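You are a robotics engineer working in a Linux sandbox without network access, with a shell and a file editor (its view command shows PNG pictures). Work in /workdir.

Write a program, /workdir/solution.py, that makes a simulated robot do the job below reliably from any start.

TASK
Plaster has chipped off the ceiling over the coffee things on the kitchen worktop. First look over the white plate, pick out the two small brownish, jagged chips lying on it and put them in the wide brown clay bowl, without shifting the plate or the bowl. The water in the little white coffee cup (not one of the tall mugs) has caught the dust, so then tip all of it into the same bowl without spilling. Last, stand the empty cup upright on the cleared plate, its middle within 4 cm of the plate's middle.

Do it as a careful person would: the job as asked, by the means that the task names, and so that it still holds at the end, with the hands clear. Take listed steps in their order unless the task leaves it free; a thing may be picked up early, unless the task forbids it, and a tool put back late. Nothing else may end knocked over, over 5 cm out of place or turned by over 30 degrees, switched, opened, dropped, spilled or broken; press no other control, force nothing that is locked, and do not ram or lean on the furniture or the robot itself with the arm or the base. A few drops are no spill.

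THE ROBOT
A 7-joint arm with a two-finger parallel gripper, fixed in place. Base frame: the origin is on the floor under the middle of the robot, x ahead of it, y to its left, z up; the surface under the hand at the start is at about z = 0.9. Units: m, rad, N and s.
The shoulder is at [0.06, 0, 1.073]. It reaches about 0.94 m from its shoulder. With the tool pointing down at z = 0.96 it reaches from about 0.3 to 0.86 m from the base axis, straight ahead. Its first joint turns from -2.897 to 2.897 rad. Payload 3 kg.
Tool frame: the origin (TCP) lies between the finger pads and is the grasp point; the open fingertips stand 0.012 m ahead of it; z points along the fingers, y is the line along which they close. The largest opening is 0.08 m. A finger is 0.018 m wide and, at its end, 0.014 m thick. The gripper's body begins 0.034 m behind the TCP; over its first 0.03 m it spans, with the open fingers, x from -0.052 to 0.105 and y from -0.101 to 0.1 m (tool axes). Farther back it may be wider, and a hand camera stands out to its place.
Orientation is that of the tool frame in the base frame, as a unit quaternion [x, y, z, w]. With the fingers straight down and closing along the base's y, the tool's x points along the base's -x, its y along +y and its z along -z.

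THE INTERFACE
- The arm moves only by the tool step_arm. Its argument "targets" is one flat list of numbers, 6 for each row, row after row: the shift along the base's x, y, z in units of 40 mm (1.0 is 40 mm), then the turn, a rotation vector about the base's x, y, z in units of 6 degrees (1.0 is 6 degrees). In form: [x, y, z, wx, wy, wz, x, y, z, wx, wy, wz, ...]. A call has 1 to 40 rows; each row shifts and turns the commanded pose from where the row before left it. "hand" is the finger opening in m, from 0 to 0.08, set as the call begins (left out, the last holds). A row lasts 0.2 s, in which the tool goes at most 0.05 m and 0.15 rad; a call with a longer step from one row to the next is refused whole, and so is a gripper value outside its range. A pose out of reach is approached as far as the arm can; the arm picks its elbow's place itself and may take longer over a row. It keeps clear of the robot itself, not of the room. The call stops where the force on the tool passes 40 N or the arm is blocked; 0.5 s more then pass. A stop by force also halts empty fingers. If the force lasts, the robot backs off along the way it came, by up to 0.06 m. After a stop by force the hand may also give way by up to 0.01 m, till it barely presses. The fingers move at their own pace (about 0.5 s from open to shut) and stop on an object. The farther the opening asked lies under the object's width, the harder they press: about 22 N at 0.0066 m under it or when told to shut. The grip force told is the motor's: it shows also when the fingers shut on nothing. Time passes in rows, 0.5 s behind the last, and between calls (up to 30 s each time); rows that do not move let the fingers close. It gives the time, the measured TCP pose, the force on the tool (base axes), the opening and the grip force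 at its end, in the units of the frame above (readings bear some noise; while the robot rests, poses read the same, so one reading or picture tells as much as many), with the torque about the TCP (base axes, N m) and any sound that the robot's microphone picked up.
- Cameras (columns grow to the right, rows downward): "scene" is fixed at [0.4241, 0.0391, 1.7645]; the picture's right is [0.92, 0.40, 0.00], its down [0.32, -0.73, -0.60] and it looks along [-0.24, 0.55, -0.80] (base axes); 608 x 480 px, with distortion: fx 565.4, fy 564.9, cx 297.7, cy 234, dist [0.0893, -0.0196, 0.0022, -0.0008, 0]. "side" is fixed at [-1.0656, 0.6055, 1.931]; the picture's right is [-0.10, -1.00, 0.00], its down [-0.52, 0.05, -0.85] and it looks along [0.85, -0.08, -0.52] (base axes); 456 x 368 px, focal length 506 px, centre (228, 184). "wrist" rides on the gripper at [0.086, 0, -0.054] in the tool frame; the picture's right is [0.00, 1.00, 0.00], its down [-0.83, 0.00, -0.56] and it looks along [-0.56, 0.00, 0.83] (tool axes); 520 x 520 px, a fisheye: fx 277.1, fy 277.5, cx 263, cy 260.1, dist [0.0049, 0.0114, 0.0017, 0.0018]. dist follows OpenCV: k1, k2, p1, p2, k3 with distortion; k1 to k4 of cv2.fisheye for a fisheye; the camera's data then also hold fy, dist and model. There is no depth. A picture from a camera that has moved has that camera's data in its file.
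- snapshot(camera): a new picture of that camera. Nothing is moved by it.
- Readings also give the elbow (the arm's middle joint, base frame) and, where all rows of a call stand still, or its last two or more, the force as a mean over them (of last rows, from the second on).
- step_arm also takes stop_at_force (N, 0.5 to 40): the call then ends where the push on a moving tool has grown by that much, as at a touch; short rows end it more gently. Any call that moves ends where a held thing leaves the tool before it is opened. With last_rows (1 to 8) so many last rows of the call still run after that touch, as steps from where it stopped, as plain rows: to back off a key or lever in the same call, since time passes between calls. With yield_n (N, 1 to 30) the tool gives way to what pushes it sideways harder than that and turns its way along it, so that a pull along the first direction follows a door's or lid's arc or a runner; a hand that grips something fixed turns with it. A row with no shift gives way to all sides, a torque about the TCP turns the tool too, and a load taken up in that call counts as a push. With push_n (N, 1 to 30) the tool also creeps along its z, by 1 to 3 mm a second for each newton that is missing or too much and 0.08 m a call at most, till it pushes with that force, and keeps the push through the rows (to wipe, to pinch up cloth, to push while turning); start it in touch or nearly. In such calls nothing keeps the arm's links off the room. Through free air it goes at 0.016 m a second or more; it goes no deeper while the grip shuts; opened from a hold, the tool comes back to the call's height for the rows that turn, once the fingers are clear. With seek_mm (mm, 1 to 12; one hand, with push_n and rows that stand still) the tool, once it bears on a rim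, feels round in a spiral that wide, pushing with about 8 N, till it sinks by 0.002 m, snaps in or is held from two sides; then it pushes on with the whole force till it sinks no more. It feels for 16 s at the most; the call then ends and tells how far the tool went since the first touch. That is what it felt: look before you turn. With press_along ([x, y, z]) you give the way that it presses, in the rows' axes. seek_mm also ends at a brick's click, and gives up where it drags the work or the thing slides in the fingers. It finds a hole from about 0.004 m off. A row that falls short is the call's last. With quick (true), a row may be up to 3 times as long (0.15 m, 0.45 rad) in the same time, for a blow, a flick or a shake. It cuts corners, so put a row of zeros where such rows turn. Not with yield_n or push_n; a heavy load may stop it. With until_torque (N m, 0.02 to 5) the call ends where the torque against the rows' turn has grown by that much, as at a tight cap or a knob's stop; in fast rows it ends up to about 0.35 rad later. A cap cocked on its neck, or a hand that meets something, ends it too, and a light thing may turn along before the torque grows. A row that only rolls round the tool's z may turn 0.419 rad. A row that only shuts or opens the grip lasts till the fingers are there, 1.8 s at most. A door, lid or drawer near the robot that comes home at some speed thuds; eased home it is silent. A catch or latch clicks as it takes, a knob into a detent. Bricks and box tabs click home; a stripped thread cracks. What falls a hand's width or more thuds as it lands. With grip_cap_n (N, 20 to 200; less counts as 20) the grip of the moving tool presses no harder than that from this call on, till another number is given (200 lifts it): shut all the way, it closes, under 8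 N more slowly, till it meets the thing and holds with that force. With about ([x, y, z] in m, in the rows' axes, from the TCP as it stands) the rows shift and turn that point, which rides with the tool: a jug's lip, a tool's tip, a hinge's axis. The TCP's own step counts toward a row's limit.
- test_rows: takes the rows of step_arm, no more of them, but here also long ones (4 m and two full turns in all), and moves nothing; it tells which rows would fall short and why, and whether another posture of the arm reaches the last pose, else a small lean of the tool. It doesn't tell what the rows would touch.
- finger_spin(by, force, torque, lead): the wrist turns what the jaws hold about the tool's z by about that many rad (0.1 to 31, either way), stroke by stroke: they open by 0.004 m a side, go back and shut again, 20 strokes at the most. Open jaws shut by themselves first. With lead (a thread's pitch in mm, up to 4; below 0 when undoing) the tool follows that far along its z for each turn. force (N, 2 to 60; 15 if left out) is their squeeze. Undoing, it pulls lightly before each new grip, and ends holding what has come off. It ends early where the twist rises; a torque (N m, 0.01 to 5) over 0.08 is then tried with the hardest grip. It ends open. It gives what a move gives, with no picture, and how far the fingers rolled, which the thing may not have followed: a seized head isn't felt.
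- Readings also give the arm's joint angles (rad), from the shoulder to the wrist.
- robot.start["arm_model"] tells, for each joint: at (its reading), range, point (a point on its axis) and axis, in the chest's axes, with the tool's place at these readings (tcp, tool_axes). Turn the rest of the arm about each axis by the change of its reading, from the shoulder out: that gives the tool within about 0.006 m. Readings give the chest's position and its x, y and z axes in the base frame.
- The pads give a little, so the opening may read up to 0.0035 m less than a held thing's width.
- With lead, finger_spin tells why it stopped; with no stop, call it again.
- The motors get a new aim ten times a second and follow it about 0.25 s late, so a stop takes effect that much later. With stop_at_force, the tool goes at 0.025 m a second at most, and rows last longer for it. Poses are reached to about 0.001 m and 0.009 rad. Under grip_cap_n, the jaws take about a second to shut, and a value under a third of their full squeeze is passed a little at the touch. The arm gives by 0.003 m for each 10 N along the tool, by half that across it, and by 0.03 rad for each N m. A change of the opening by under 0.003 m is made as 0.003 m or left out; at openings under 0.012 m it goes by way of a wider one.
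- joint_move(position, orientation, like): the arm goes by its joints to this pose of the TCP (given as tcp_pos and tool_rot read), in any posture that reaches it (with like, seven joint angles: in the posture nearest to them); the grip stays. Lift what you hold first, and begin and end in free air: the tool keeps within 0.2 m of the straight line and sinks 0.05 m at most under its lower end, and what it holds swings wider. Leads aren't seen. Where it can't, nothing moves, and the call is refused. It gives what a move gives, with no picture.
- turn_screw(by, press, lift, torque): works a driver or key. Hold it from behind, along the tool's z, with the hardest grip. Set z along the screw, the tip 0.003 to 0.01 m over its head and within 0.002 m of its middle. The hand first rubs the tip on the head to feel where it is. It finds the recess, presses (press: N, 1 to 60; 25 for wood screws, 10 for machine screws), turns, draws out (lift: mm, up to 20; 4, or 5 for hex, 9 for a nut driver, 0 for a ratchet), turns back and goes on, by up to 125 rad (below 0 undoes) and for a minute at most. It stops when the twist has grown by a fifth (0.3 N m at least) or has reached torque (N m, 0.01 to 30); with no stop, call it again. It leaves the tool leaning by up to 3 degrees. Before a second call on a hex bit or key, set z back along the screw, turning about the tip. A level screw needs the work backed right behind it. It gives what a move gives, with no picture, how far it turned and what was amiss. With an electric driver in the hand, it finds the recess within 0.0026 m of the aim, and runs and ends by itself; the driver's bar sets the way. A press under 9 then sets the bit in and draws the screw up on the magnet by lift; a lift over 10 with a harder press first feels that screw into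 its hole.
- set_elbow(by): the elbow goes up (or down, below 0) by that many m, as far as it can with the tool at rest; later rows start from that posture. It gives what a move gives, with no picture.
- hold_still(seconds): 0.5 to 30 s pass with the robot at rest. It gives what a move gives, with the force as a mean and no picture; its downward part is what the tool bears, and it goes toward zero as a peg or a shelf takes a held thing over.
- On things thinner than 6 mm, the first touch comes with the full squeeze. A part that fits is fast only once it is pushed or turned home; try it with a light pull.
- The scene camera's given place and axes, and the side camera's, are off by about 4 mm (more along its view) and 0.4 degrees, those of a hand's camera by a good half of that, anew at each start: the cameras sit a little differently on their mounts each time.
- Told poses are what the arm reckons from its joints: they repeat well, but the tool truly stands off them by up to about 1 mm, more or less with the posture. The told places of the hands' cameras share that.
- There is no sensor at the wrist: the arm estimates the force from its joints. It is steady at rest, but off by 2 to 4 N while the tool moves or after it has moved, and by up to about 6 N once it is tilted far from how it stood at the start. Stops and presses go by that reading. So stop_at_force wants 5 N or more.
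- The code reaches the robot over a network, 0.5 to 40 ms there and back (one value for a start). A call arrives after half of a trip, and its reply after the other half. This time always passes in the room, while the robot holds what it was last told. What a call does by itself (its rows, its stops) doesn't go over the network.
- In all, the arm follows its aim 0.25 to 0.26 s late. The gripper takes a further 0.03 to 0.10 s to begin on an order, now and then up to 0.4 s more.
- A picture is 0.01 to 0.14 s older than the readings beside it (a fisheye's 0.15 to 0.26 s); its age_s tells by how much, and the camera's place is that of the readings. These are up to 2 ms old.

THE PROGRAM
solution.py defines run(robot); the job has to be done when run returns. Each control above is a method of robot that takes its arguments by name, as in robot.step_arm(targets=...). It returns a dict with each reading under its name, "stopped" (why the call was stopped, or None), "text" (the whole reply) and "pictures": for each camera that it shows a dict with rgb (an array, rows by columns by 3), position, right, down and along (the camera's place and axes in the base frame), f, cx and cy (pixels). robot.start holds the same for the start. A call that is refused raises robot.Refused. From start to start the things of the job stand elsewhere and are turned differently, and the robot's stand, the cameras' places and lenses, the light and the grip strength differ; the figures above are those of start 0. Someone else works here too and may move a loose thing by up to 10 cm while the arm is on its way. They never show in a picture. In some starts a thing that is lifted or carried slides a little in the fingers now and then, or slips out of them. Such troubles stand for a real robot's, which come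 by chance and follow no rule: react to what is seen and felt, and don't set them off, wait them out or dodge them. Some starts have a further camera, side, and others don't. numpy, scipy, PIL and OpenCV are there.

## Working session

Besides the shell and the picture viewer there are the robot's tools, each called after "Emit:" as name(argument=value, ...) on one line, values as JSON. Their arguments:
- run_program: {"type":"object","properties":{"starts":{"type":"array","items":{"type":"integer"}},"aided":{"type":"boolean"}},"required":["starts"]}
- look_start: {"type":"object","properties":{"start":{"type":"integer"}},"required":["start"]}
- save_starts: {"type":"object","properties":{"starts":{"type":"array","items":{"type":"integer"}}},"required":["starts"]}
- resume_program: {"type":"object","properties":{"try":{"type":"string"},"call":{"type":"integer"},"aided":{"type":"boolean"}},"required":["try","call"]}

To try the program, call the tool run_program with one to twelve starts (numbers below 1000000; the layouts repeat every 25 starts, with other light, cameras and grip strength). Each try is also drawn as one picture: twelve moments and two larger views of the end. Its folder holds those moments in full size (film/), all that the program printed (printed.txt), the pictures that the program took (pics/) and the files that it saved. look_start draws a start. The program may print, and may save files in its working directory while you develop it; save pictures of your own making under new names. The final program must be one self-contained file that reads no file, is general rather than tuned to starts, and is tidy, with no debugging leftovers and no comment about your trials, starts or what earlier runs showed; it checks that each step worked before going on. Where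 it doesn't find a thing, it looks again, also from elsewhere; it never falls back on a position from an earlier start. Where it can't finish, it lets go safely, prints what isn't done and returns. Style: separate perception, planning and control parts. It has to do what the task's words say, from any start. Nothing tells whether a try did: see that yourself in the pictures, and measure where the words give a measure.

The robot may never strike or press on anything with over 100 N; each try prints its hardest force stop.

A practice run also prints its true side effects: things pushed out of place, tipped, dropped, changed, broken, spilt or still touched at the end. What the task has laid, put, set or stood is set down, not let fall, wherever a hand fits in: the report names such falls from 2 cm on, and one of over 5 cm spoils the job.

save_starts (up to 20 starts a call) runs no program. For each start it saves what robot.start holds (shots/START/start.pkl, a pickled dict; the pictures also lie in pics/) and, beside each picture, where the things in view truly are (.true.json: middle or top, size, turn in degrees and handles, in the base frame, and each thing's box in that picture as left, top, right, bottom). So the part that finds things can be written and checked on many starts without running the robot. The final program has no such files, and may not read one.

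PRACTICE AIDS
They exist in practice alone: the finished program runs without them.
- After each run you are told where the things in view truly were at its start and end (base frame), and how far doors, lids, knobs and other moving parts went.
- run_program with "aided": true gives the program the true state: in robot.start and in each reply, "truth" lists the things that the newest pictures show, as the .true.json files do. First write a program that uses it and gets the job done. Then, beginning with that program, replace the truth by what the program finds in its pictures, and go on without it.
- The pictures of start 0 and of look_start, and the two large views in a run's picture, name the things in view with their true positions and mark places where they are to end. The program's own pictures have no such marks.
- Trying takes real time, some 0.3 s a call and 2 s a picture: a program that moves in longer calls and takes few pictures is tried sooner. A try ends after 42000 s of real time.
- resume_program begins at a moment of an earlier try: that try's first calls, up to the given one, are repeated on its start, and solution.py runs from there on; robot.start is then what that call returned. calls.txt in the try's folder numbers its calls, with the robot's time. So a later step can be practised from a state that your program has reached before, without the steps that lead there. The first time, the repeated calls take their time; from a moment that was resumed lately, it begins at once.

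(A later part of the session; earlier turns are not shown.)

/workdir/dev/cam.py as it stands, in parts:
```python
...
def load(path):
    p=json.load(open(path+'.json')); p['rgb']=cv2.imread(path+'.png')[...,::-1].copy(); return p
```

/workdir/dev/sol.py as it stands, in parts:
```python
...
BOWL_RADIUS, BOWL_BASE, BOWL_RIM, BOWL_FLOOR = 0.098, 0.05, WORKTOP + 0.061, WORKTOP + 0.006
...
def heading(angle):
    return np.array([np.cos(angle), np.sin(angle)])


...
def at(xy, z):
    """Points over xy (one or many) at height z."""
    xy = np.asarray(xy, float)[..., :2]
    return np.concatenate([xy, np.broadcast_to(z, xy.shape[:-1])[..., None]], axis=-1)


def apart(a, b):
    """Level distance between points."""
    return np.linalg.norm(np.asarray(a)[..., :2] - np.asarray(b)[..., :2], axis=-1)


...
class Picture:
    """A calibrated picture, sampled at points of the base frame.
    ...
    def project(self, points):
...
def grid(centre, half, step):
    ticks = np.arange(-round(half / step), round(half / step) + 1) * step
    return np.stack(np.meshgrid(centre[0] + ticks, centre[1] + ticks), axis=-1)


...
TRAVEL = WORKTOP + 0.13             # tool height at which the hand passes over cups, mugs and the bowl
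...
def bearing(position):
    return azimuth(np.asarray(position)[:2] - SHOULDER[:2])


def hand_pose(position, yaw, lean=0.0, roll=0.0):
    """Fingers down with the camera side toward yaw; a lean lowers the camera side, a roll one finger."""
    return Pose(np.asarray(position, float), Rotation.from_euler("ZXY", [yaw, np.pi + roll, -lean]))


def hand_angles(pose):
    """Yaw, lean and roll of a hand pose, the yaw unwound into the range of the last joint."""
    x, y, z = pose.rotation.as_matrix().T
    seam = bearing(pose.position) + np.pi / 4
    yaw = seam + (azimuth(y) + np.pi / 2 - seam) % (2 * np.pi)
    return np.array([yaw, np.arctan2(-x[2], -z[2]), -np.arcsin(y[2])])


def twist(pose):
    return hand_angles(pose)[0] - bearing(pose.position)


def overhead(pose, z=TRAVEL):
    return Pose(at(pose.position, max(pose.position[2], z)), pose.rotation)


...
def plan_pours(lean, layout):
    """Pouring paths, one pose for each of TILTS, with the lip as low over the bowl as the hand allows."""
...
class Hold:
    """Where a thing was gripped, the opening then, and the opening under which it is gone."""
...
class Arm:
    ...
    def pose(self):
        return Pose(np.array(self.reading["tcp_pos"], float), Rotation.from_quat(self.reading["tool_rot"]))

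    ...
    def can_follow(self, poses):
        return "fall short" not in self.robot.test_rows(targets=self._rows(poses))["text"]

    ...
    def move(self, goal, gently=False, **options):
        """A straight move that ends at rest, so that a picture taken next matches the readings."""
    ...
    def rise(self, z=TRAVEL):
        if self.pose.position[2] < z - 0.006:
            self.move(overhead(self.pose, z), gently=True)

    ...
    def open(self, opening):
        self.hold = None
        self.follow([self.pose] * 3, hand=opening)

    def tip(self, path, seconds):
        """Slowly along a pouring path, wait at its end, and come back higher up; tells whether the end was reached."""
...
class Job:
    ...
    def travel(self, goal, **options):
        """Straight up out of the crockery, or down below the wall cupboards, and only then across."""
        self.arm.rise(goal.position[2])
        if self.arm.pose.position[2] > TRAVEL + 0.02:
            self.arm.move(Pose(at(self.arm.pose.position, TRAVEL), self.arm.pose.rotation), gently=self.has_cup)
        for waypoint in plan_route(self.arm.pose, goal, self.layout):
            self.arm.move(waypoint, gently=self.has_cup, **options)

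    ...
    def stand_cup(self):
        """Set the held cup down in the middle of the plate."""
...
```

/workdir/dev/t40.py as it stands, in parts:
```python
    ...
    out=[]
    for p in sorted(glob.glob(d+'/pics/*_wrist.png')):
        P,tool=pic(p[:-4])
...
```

View /tmp/s.png

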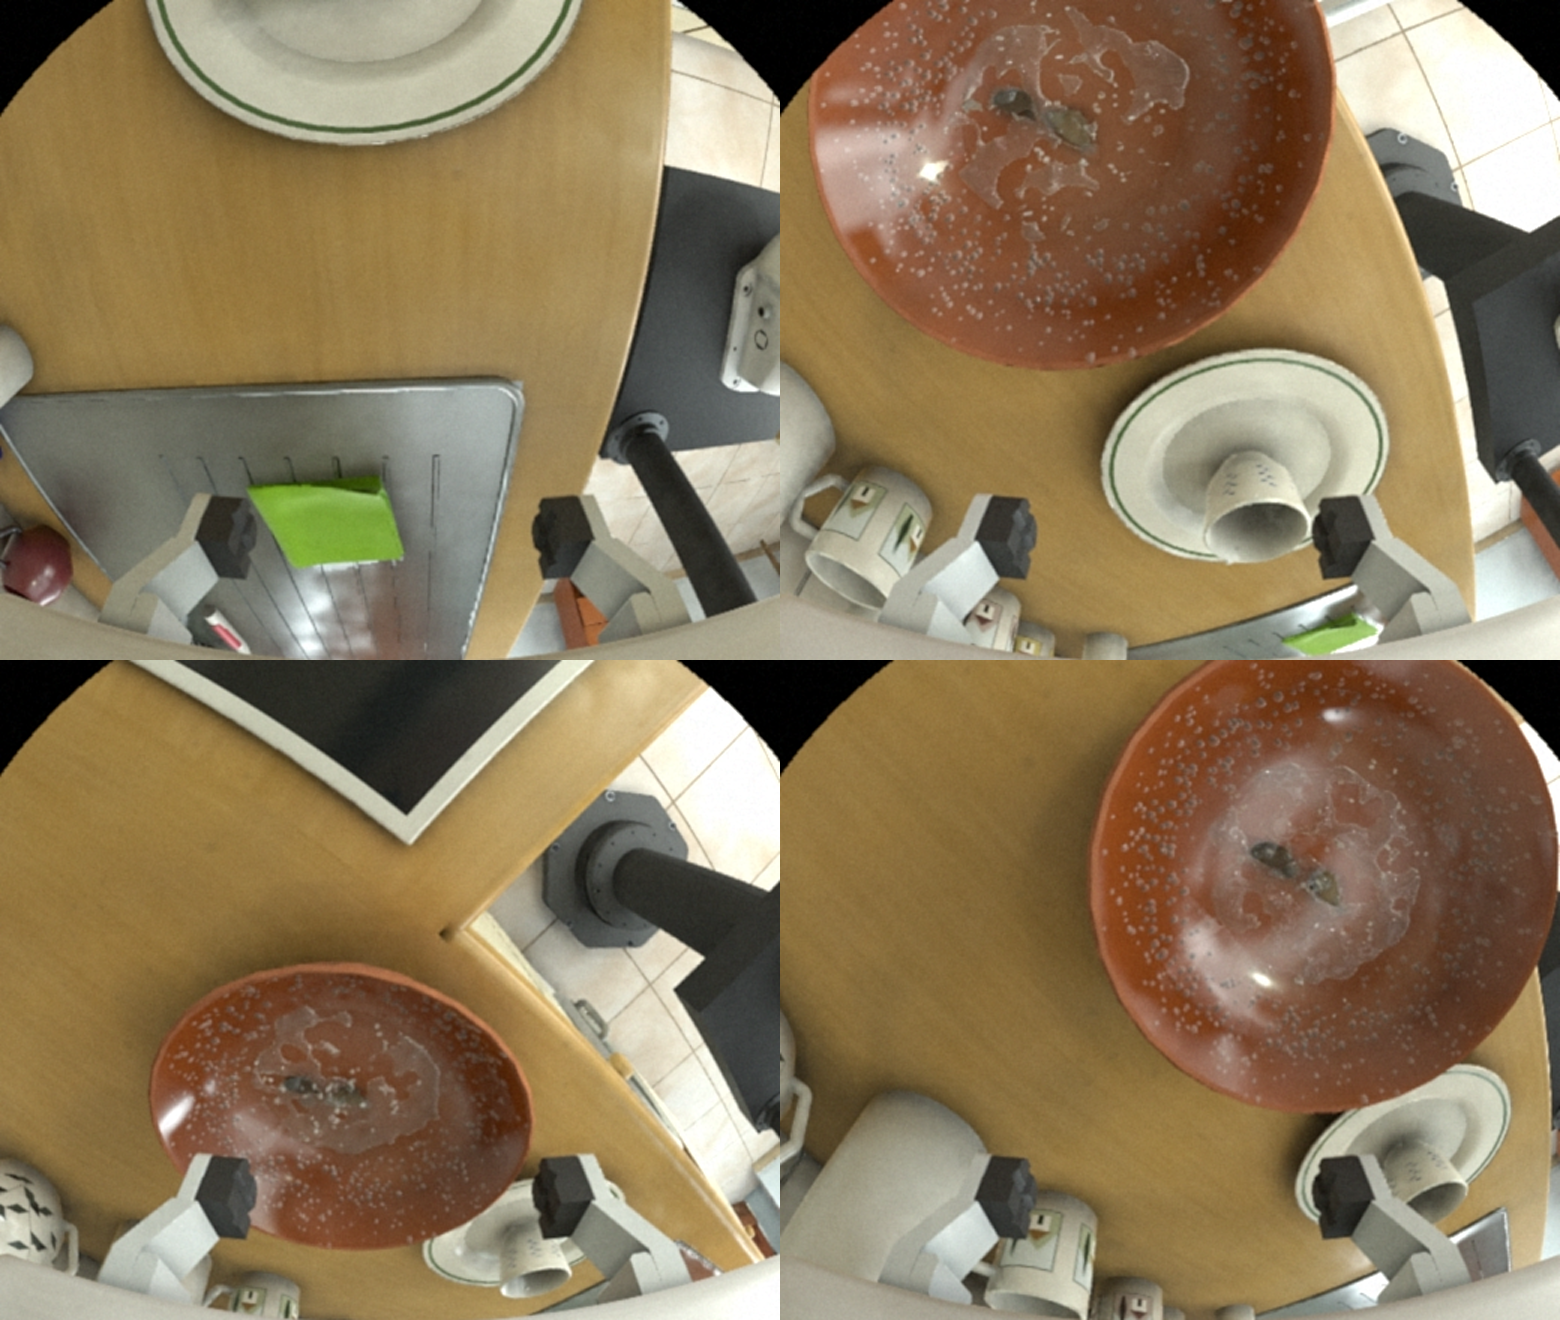

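```bash
cd /workdir && cat > dev/p35.py <<'E'

def run(robot):
    job = Job(robot); arm = job.arm; L = job.layout
    arm.reading = robot.hold_still(seconds=0.5)
    truth = robot.snapshot(camera='scene')['truth']
    L.place = dict(bowl=np.array(BOWL_AT), plate=np.array(PLATE_AT))
    job.cup_lean = hand_angles(arm.pose)[1]
    print('lean', np.degrees(job.cup_lean), 'twist', np.degrees(twist(arm.pose)), arm.pose.position)
    arm.hold = Hold(arm.pose, arm.opening, 0.05)
    path = plan_pours(job.cup_lean, L)[0]
    print('can', arm.can_follow(path), np.degrees(twist(path[0])))
    job.travel(overhead(path[0])); arm.move(path[0], gently=True)
    print('tipped', arm.tip(path, seconds=3))
    job.stand_cup()
    arm.rise(); b = L.place['bowl']
    arm.move(hand_pose(at(b - 0.06 * heading(bearing(b) + 1.6), TRAVEL + 0.02), bearing(b) + 1.6), hand=0.08)
    robot.snapshot(camera='wrist')
E
(cat dev/sol.py; echo "BOWL_AT, PLATE_AT = (.486,.443), (.26,.48)"; cat dev/p35.py) > solution.py
```

```text
(no output)
```

Emit:
resume_program(try="098_start729", call=68, aided=true)

```text
start 729: the program ran to its end; ended at 170 s after 23 calls; force stops 0; side effects: none; picture: runs/100_start729/film.png
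truly, at the start (base frame, m): plaster flake middle [0.229, 0.461, 0.91], turned 0.0 degrees; clay bowl middle [0.486, 0.443, 0.931], turned -83.0 degrees; plaster flake middle [0.29, 0.5, 0.91], turned 1.0 degrees; coffee cup middle [0.077, 0.473, 0.926], turned 135.0 degrees; side plate middle [0.26, 0.48, 0.908], turned 0.0 degrees
truly, at the end (base frame, m): plaster flake middle [0.478, 0.447, 0.908], turned -2.0 degrees; clay bowl middle [0.486, 0.443, 0.931], turned -83.0 degrees; plaster flake middle [0.504, 0.455, 0.908], turned 26.0 degrees; coffee cup middle [0.259, 0.487, 0.934], turned 129.0 degrees; side plate middle [0.26, 0.48, 0.908], turned 0.0 degrees; oven timer dial middle [0.506, 0.23, 0.785], turned to -0.0 degrees (shut 0.0, open 270.0); crock lid middle [0.505, 0.78, 1.086], turned 0.0 degrees; storage crock middle [0.505, 0.78, 0.985], turned 0.0 degrees; mug middle [0.396, 0.758, 0.947], turned 10.0 degrees; patterned jug middle [0.665, 0.805, 0.962], turned -160.0 degrees
truly, parts that move: programme dial turns from 0 (shut) to 300 (open) degrees: 0 at the start, 0 to 0 on the way, 0 at the end; spin speed dial turns from 0 (shut) to 120 (open) degrees: 60 at the start, 60 to 60 on the way, 60 at the end; oven timer dial turns from 0 (shut) to 270 (open) degrees: -0 at the start, -0 to -0 on the way, -0 at the end; half load button slides from 0 (shut) to 4 (open) mm: -0 at the start, -0 to -0 on the way, -0 at the end; washer start button slides from 0 (shut) to 4 (open) mm: -0 at the start, -0 to -0 on the way, -0 at the end; washer power button slides from 0 (shut) to 4 (open) mm: -0 at the start, -0 to -0 on the way, -0 at the end
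lean 12.094096688131842 twist 90.74521460236032 [0.4424 0.4635 1.0295]
can True 90.73186566237102
tipped True
```

```bash
cd /workdir && sed -i 's/^    print(.can., arm.can_follow(path)/    path = vary(path, job)\n&/' dev/p35.py && cat > dev/t55.py <<'E'
import sys,glob,json; sys.path.insert(0,'dev')
from sol import *
out=[]
for r in sys.argv[1:]:
    d=glob.glob(f'runs/{r}_start*')[0]; f=sorted(glob.glob(d+'/pics/*_wrist.png'))[-1]
    data=json.load(open(f[:-4]+'.json')); data['rgb']=cv2.imread(f)[...,::-1]
    P=Picture(data); b=np.array([.486,.443]); g=grid(b,0.11,0.0004); rad=apart(g,b)
    z=BOWL_FLOOR+(BOWL_RIM-BOWL_FLOOR)*np.clip(rad/BOWL_RADIUS,0,1)**3
    px=P.project(at(g,z)).astype(np.float32); im=cv2.remap(np.ascontiguousarray(data['rgb'][...,::-1]),px,None,cv2.INTER_LINEAR)
    bl=cv2.GaussianBlur(im[...,0].astype(np.float32),(0,0),1.2); t=bl-cv2.medianBlur(im[...,0],21)
    pk=(t>9)&(t==cv2.dilate(t,np.ones((7,7))))
    print(r,[int((pk&(rad>lo)&(rad<=hi)).sum()) for lo,hi in ((.06,.07),(.07,.08),(.08,.086),(.086,.092))])
    cv2.putText(im,r,(4,24),0,.9,(0,255,255),2); out.append(im)
cv2.imwrite('/tmp/s.png',np.hstack(out[-3:]))
E
python dev/t55.py 100; (cat dev/sol.py; echo "BOWL_AT, PLATE_AT = (.486,.443), (.26,.48)
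def vary(path, job): return [p.shifted(0.025 * UP) for p in path]"; cat dev/p35.py) > solution.py
```

```text
100 [80, 110, 68, 59]
```

Emit:
resume_program(try="098_start729", call=68, aided=true)

```text
start 729: the program ran to its end; ended at 169 s after 23 calls; force stops 0; side effects: none; picture: runs/101_start729/film.png
truly, at the start (base frame, m): plaster flake middle [0.229, 0.461, 0.91], turned 0.0 degrees; clay bowl middle [0.486, 0.443, 0.931], turned -83.0 degrees; plaster flake middle [0.29, 0.5, 0.91], turned 1.0 degrees; coffee cup middle [0.077, 0.473, 0.926], turned 135.0 degrees; side plate middle [0.26, 0.48, 0.908], turned 0.0 degrees
truly, at the end (base frame, m): plaster flake middle [0.478, 0.446, 0.908], turned -1.0 degrees; clay bowl middle [0.486, 0.443, 0.931], turned -83.0 degrees; coffee cup middle [0.259, 0.486, 0.934], turned 129.0 degrees; side plate middle [0.26, 0.48, 0.908], turned 0.0 degrees; oven timer dial middle [0.506, 0.23, 0.785], turned to -0.0 degrees (shut 0.0, open 270.0); crock lid middle [0.505, 0.78, 1.086], turned 0.0 degrees; storage crock middle [0.505, 0.78, 0.985], turned 0.0 degrees; mug middle [0.396, 0.758, 0.947], turned 10.0 degrees; patterned jug middle [0.665, 0.805, 0.962], turned -160.0 degrees
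truly, parts that move: oven timer dial turns from 0 (shut) to 270 (open) degrees: -0 at the start, -0 to -0 on the way, -0 at the end; programme dial turns from 0 (shut) to 300 (open) degrees: 0 at the start, 0 to 0 on the way, 0 at the end; half load button slides from 0 (shut) to 4 (open) mm: -0 at the start, -0 to -0 on the way, -0 at the end
lean 12.094096688131842 twist 90.74172240336199 [0.4426 0.4638 1.0295]
can True 90.73186566237102
tipped True
```

```bash
cd /workdir && python dev/t55.py 100 101; (cat dev/sol.py; echo "BOWL_AT, PLATE_AT = (.486,.443), (.26,.48)
def vary(path, job): return [p.shifted(0.1 * UP) for p in path]"; cat dev/p35.py) > solution.py
```

```text
100 [80, 110, 68, 59]
101 [98, 128, 78, 64]
```

Emit:
resume_program(try="098_start729", call=68, aided=true)

```text
start 729: the program ran to its end; ended at 175 s after 26 calls; force stops 0; side effects: none; picture: runs/102_start729/film.png
truly, at the start (base frame, m): plaster flake middle [0.229, 0.461, 0.91], turned 0.0 degrees; clay bowl middle [0.486, 0.443, 0.931], turned -83.0 degrees; plaster flake middle [0.29, 0.5, 0.91], turned 1.0 degrees; coffee cup middle [0.077, 0.473, 0.926], turned 135.0 degrees; side plate middle [0.26, 0.48, 0.908], turned 0.0 degrees
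truly, at the end (base frame, m): plaster flake middle [0.478, 0.446, 0.908], turned 1.0 degrees; clay bowl middle [0.486, 0.443, 0.931], turned -83.0 degrees; coffee cup middle [0.26, 0.487, 0.934], turned 129.0 degrees; side plate middle [0.26, 0.48, 0.908], turned 0.0 degrees; oven timer dial middle [0.506, 0.23, 0.785], turned to -0.0 degrees (shut 0.0, open 270.0); crock lid middle [0.505, 0.78, 1.086], turned 0.0 degrees; storage crock middle [0.505, 0.78, 0.985], turned 0.0 degrees; mug middle [0.396, 0.758, 0.947], turned 10.0 degrees; patterned jug middle [0.665, 0.805, 0.962], turned -160.0 degrees
truly, parts that move: oven timer dial turns from 0 (shut) to 270 (open) degrees: -0 at the start, -0 to -0 on the way, -0 at the end
lean 12.094096688131842 twist 90.74172240336199 [0.4426 0.4638 1.0295]
can True 90.73186566237102
tipped True
```

```bash
cd /workdir && python dev/t55.py 100 101 102; (cat dev/sol.py; echo "BOWL_AT, PLATE_AT = (.486,.443), (.26,.48)
def vary(path, job): return [p.shifted(np.array([0.0, 0.11, 0.03])) for p in path[:16]]"; cat dev/p35.py) > solution.py
```

```text
100 [80, 110, 68, 59]
101 [98, 128, 78, 64]
102 [96, 118, 86, 53]
```

View /tmp/s.png

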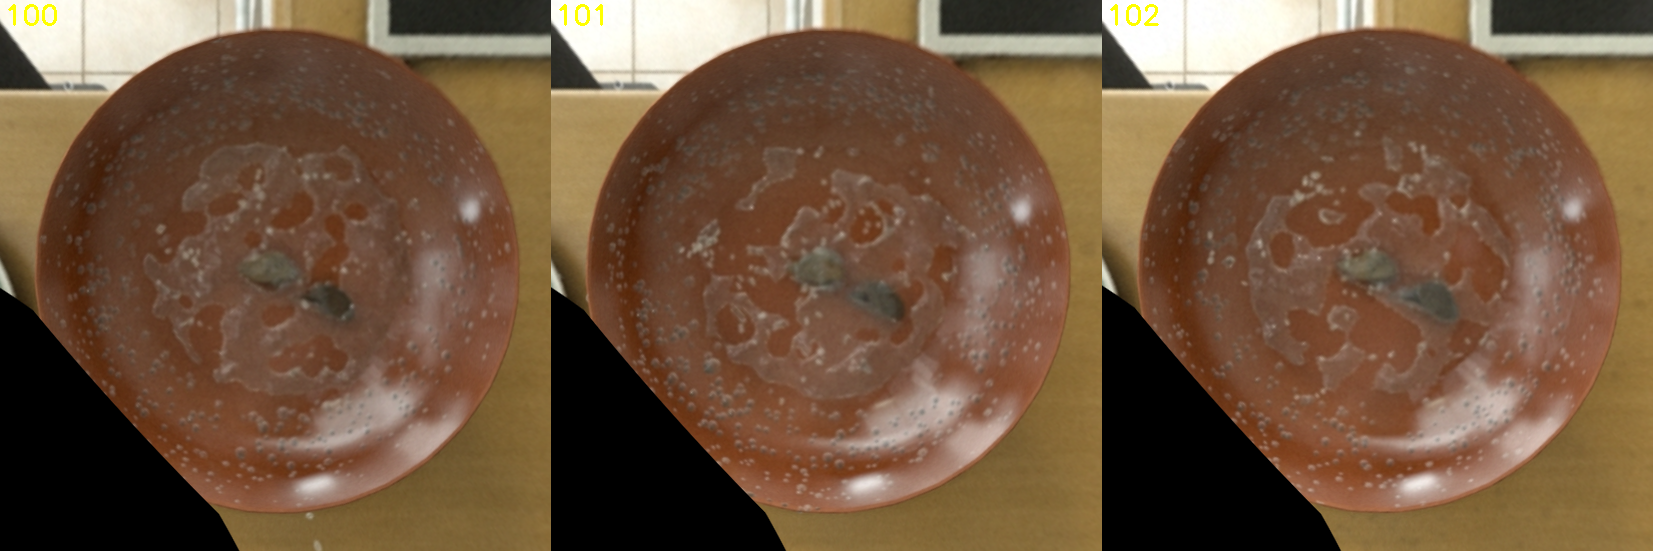

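Emit:
resume_program(try="098_start729", call=68, aided=true)

```text
start 729: the program ran to its end; ended at 163 s after 23 calls; force stops 0; side effects: spilled 25 ml or g; something was spilt; picture: runs/103_start729/film.png
truly, at the start (base frame, m): plaster flake middle [0.229, 0.461, 0.91], turned 0.0 degrees; clay bowl middle [0.486, 0.443, 0.931], turned -83.0 degrees; plaster flake middle [0.29, 0.5, 0.91], turned 1.0 degrees; coffee cup middle [0.077, 0.473, 0.926], turned 135.0 degrees; side plate middle [0.26, 0.48, 0.908], turned 0.0 degrees
truly, at the end (base frame, m): plaster flake middle [0.478, 0.447, 0.908], turned -2.0 degrees; clay bowl middle [0.486, 0.443, 0.931], turned -83.0 degrees; plaster flake middle [0.504, 0.455, 0.908], turned 26.0 degrees; coffee cup middle [0.259, 0.487, 0.934], turned 129.0 degrees; side plate middle [0.26, 0.48, 0.908], turned 0.0 degrees; oven timer dial middle [0.506, 0.23, 0.785], turned to -0.0 degrees (shut 0.0, open 270.0); crock lid middle [0.505, 0.78, 1.086], turned 0.0 degrees; storage crock middle [0.505, 0.78, 0.985], turned 0.0 degrees; mug middle [0.396, 0.758, 0.947], turned 10.0 degrees; patterned jug middle [0.665, 0.805, 0.962], turned -160.0 degrees
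truly, parts that move: oven timer dial turns from 0 (shut) to 270 (open) degrees: -0 at the start, -0 to -0 on the way, -0 at the end
lean 12.094096688131842 twist 90.74172240336199 [0.4426 0.4638 1.0295]
can True 84.90367091350575
tipped True
```

```bash
cd /workdir && cp $(ls runs/103_start729/pics/*_wrist.png | tail -1) /tmp/last.png; (cat dev/sol.py; echo "BOWL_AT, PLATE_AT = (.486,.443), (.26,.48)
def vary(path, job): return path"; cat dev/p35.py; echo "    for _ in range(3):
        robot.hold_still(seconds=30); robot.snapshot(camera='wrist')") > solution.py
```

```text
(no output)
```

View /tmp/last.png

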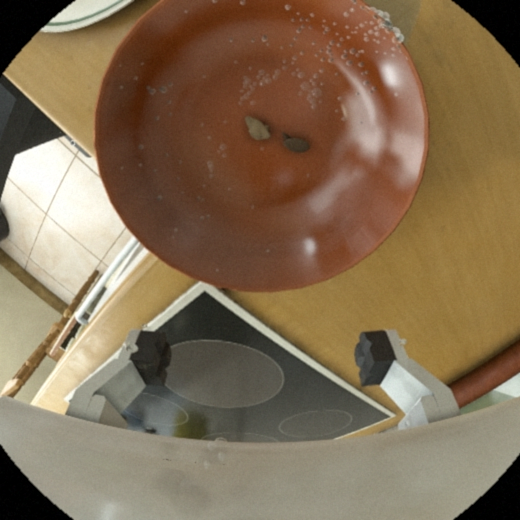

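Emit:
resume_program(try="098_start729", call=68, aided=true)

```text
start 729: the program ran to its end; ended at 262 s after 29 calls; force stops 0; side effects: none; picture: runs/104_start729/film.png
truly, at the start (base frame, m): plaster flake middle [0.229, 0.461, 0.91], turned 0.0 degrees; clay bowl middle [0.486, 0.443, 0.931], turned -83.0 degrees; plaster flake middle [0.29, 0.5, 0.91], turned 1.0 degrees; coffee cup middle [0.077, 0.473, 0.926], turned 135.0 degrees; side plate middle [0.26, 0.48, 0.908], turned 0.0 degrees
truly, at the end (base frame, m): plaster flake middle [0.478, 0.447, 0.908], turned -1.0 degrees; clay bowl middle [0.486, 0.443, 0.931], turned -83.0 degrees; coffee cup middle [0.259, 0.487, 0.934], turned 129.0 degrees; side plate middle [0.26, 0.48, 0.908], turned 0.0 degrees; oven timer dial middle [0.506, 0.23, 0.785], turned to -0.0 degrees (shut 0.0, open 270.0); crock lid middle [0.505, 0.78, 1.086], turned 0.0 degrees; storage crock middle [0.505, 0.78, 0.985], turned 0.0 degrees; mug middle [0.396, 0.758, 0.947], turned 10.0 degrees; patterned jug middle [0.665, 0.805, 0.962], turned -160.0 degrees
truly, parts that move: oven timer dial turns from 0 (shut) to 270 (open) degrees: -0 at the start, -0 to -0 on the way, -0 at the end; programme dial turns from 0 (shut) to 300 (open) degrees: 0 at the start, 0 to 0 on the way, 0 at the end; half load button slides from 0 (shut) to 4 (open) mm: -0 at the start, -0 to -0 on the way, -0 at the end
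lean 12.094096688131842 twist 90.74172240336199 [0.4426 0.4638 1.0295]
can True 90.73186566237102
tipped True
```

```bash
cd /workdir && cp old/solution_final3.py solution.py && ls runs/099_start729/pics | head -8 | tr '\n' ' ' && python - <<'E'
import cv2,numpy as np,glob
r='runs/098_start729/'
a=[cv2.imread(r+f'pics/{n}_wrist.png') for n in ('077','127','133')]
f=[cv2.imread(r+'film/'+n) for n in ('10_162s.png','11_175s.png')]
g=cv2.imread(sorted(glob.glob('runs/099_start729/film/*.png'))[-1])
def crop(x):
    h,w=x.shape[:2]; return cv2.resize(x[int(h*.38):h,int(w*.3):int(w*.9)],(780,504),interpolation=cv2.INTER_CUBIC)
cv2.imwrite('/tmp/s.png',np.vstack([np.hstack(a),np.hstack([crop(f[0]),crop(f[1])])]))
E
```

```text
134_wrist.json 134_wrist.png 137_wrist.json 137_wrist.png 139_wrist.json 139_wrist.png 141_wrist.json 141_wrist.png 
```

View /tmp/s.png

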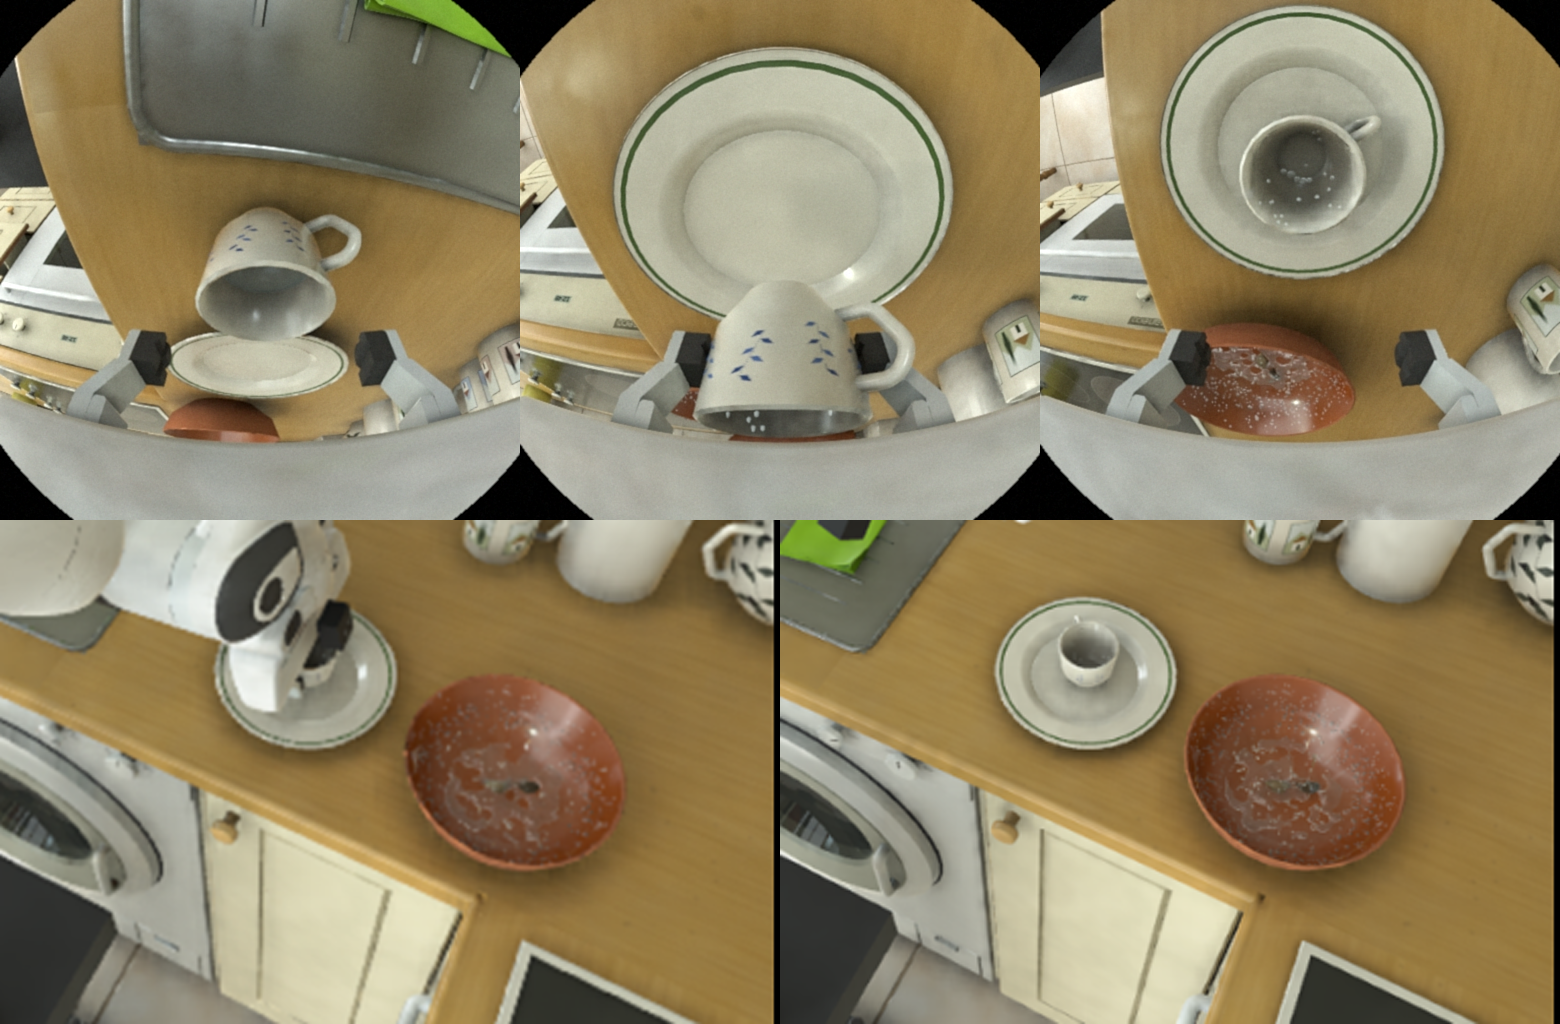

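Emit:
run_program(starts=[729], aided=true)

```text
start 729: the program ran to its end; ended at 176 s after 115 calls; force stops 0; side effects: none; picture: runs/105_start729/film.png
truly, at the start (base frame, m): plaster flake middle [0.229, 0.461, 0.91], turned 0.0 degrees; clay bowl middle [0.486, 0.443, 0.931], turned -83.0 degrees; plaster flake middle [0.29, 0.5, 0.91], turned 1.0 degrees; coffee cup middle [0.077, 0.473, 0.926], turned 135.0 degrees; side plate middle [0.26, 0.48, 0.908], turned 0.0 degrees
truly, at the end (base frame, m): plaster flake middle [0.479, 0.445, 0.908], turned -11.0 degrees; clay bowl middle [0.486, 0.443, 0.931], turned -83.0 degrees; plaster flake middle [0.502, 0.457, 0.909], turned -5.0 degrees; coffee cup middle [0.255, 0.487, 0.934], turned 130.0 degrees; side plate middle [0.26, 0.48, 0.908], turned 0.0 degrees; cleaning cloth middle [-0.09, 0.529, 0.905], its own corners [[-0.134, 0.475, 0.903], [-0.129, 0.473, 0.905], [-0.127, 0.474, 0.906], [-0.132, 0.477, 0.909]], 27% lying open
truly, parts that move: programme dial turns from 0 (shut) to 300 (open) degrees: 0 at the start, 0 to 0 on the way, 0 at the end; spin speed dial turns from 0 (shut) to 120 (open) degrees: 60 at the start, 60 to 60 on the way, 60 at the end; oven timer dial turns from 0 (shut) to 270 (open) degrees: -0 at the start, -0 to -0 on the way, -0 at the end; half load button slides from 0 (shut) to 4 (open) mm: -0 at the start, -0 to -0 on the way, -0 at the end; washer start button slides from 0 (shut) to 4 (open) mm: -0 at the start, -0 to -0 on the way, -0 at the end; washer power button slides from 0 (shut) to 4 (open) mm: -0 at the start, -0 to -0 on the way, -0 at the end
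```

```bash
cd /workdir && cmp solution.py old/solution_final3.py && cmp solution.py runs/098_start736/solution.py && echo "solution.py is the tested file" && grep -n "truth\|open(\"\|imread\|pickle\|[^.]log(" solution.py; cat runs/098_start*/printed.txt; python - <<'E'
import numpy as np
cup=[(.206,.525),(.154,.586),(.252,.527),(.253,.531),(.256,.488),(.252,.531),(.156,.573),(.201,.527),(.253,.578),(.2,.581),(.252,.53),(.253,.579)]
end=[(.209,.532),(.16,.58),(.26,.531),(.26,.53),(.26,.48),(.261,.531),(.16,.581),(.211,.529),(.26,.583),(.21,.581),(.26,.532),(.26,.58)]
beg=[(.21,.53),(.16,.58),(.26,.53),(.26,.53),(.26,.48),(.26,.53),(.16,.58),(.21,.53),(.26,.58),(.21,.58),(.26,.53),(.26,.58)]
print('cup off plate mm',np.linalg.norm(np.subtract(cup,end),axis=1).max()*1000,'plate moved mm',np.linalg.norm(np.subtract(beg,end),axis=1).max()*1000)
E
```

```text
solution.py is the tested file
A chip slipped out of the fingers.
A chip slipped out of the fingers.
cup off plate mm 10.198039027185551 plate moved mm 3.0000000000000027
```

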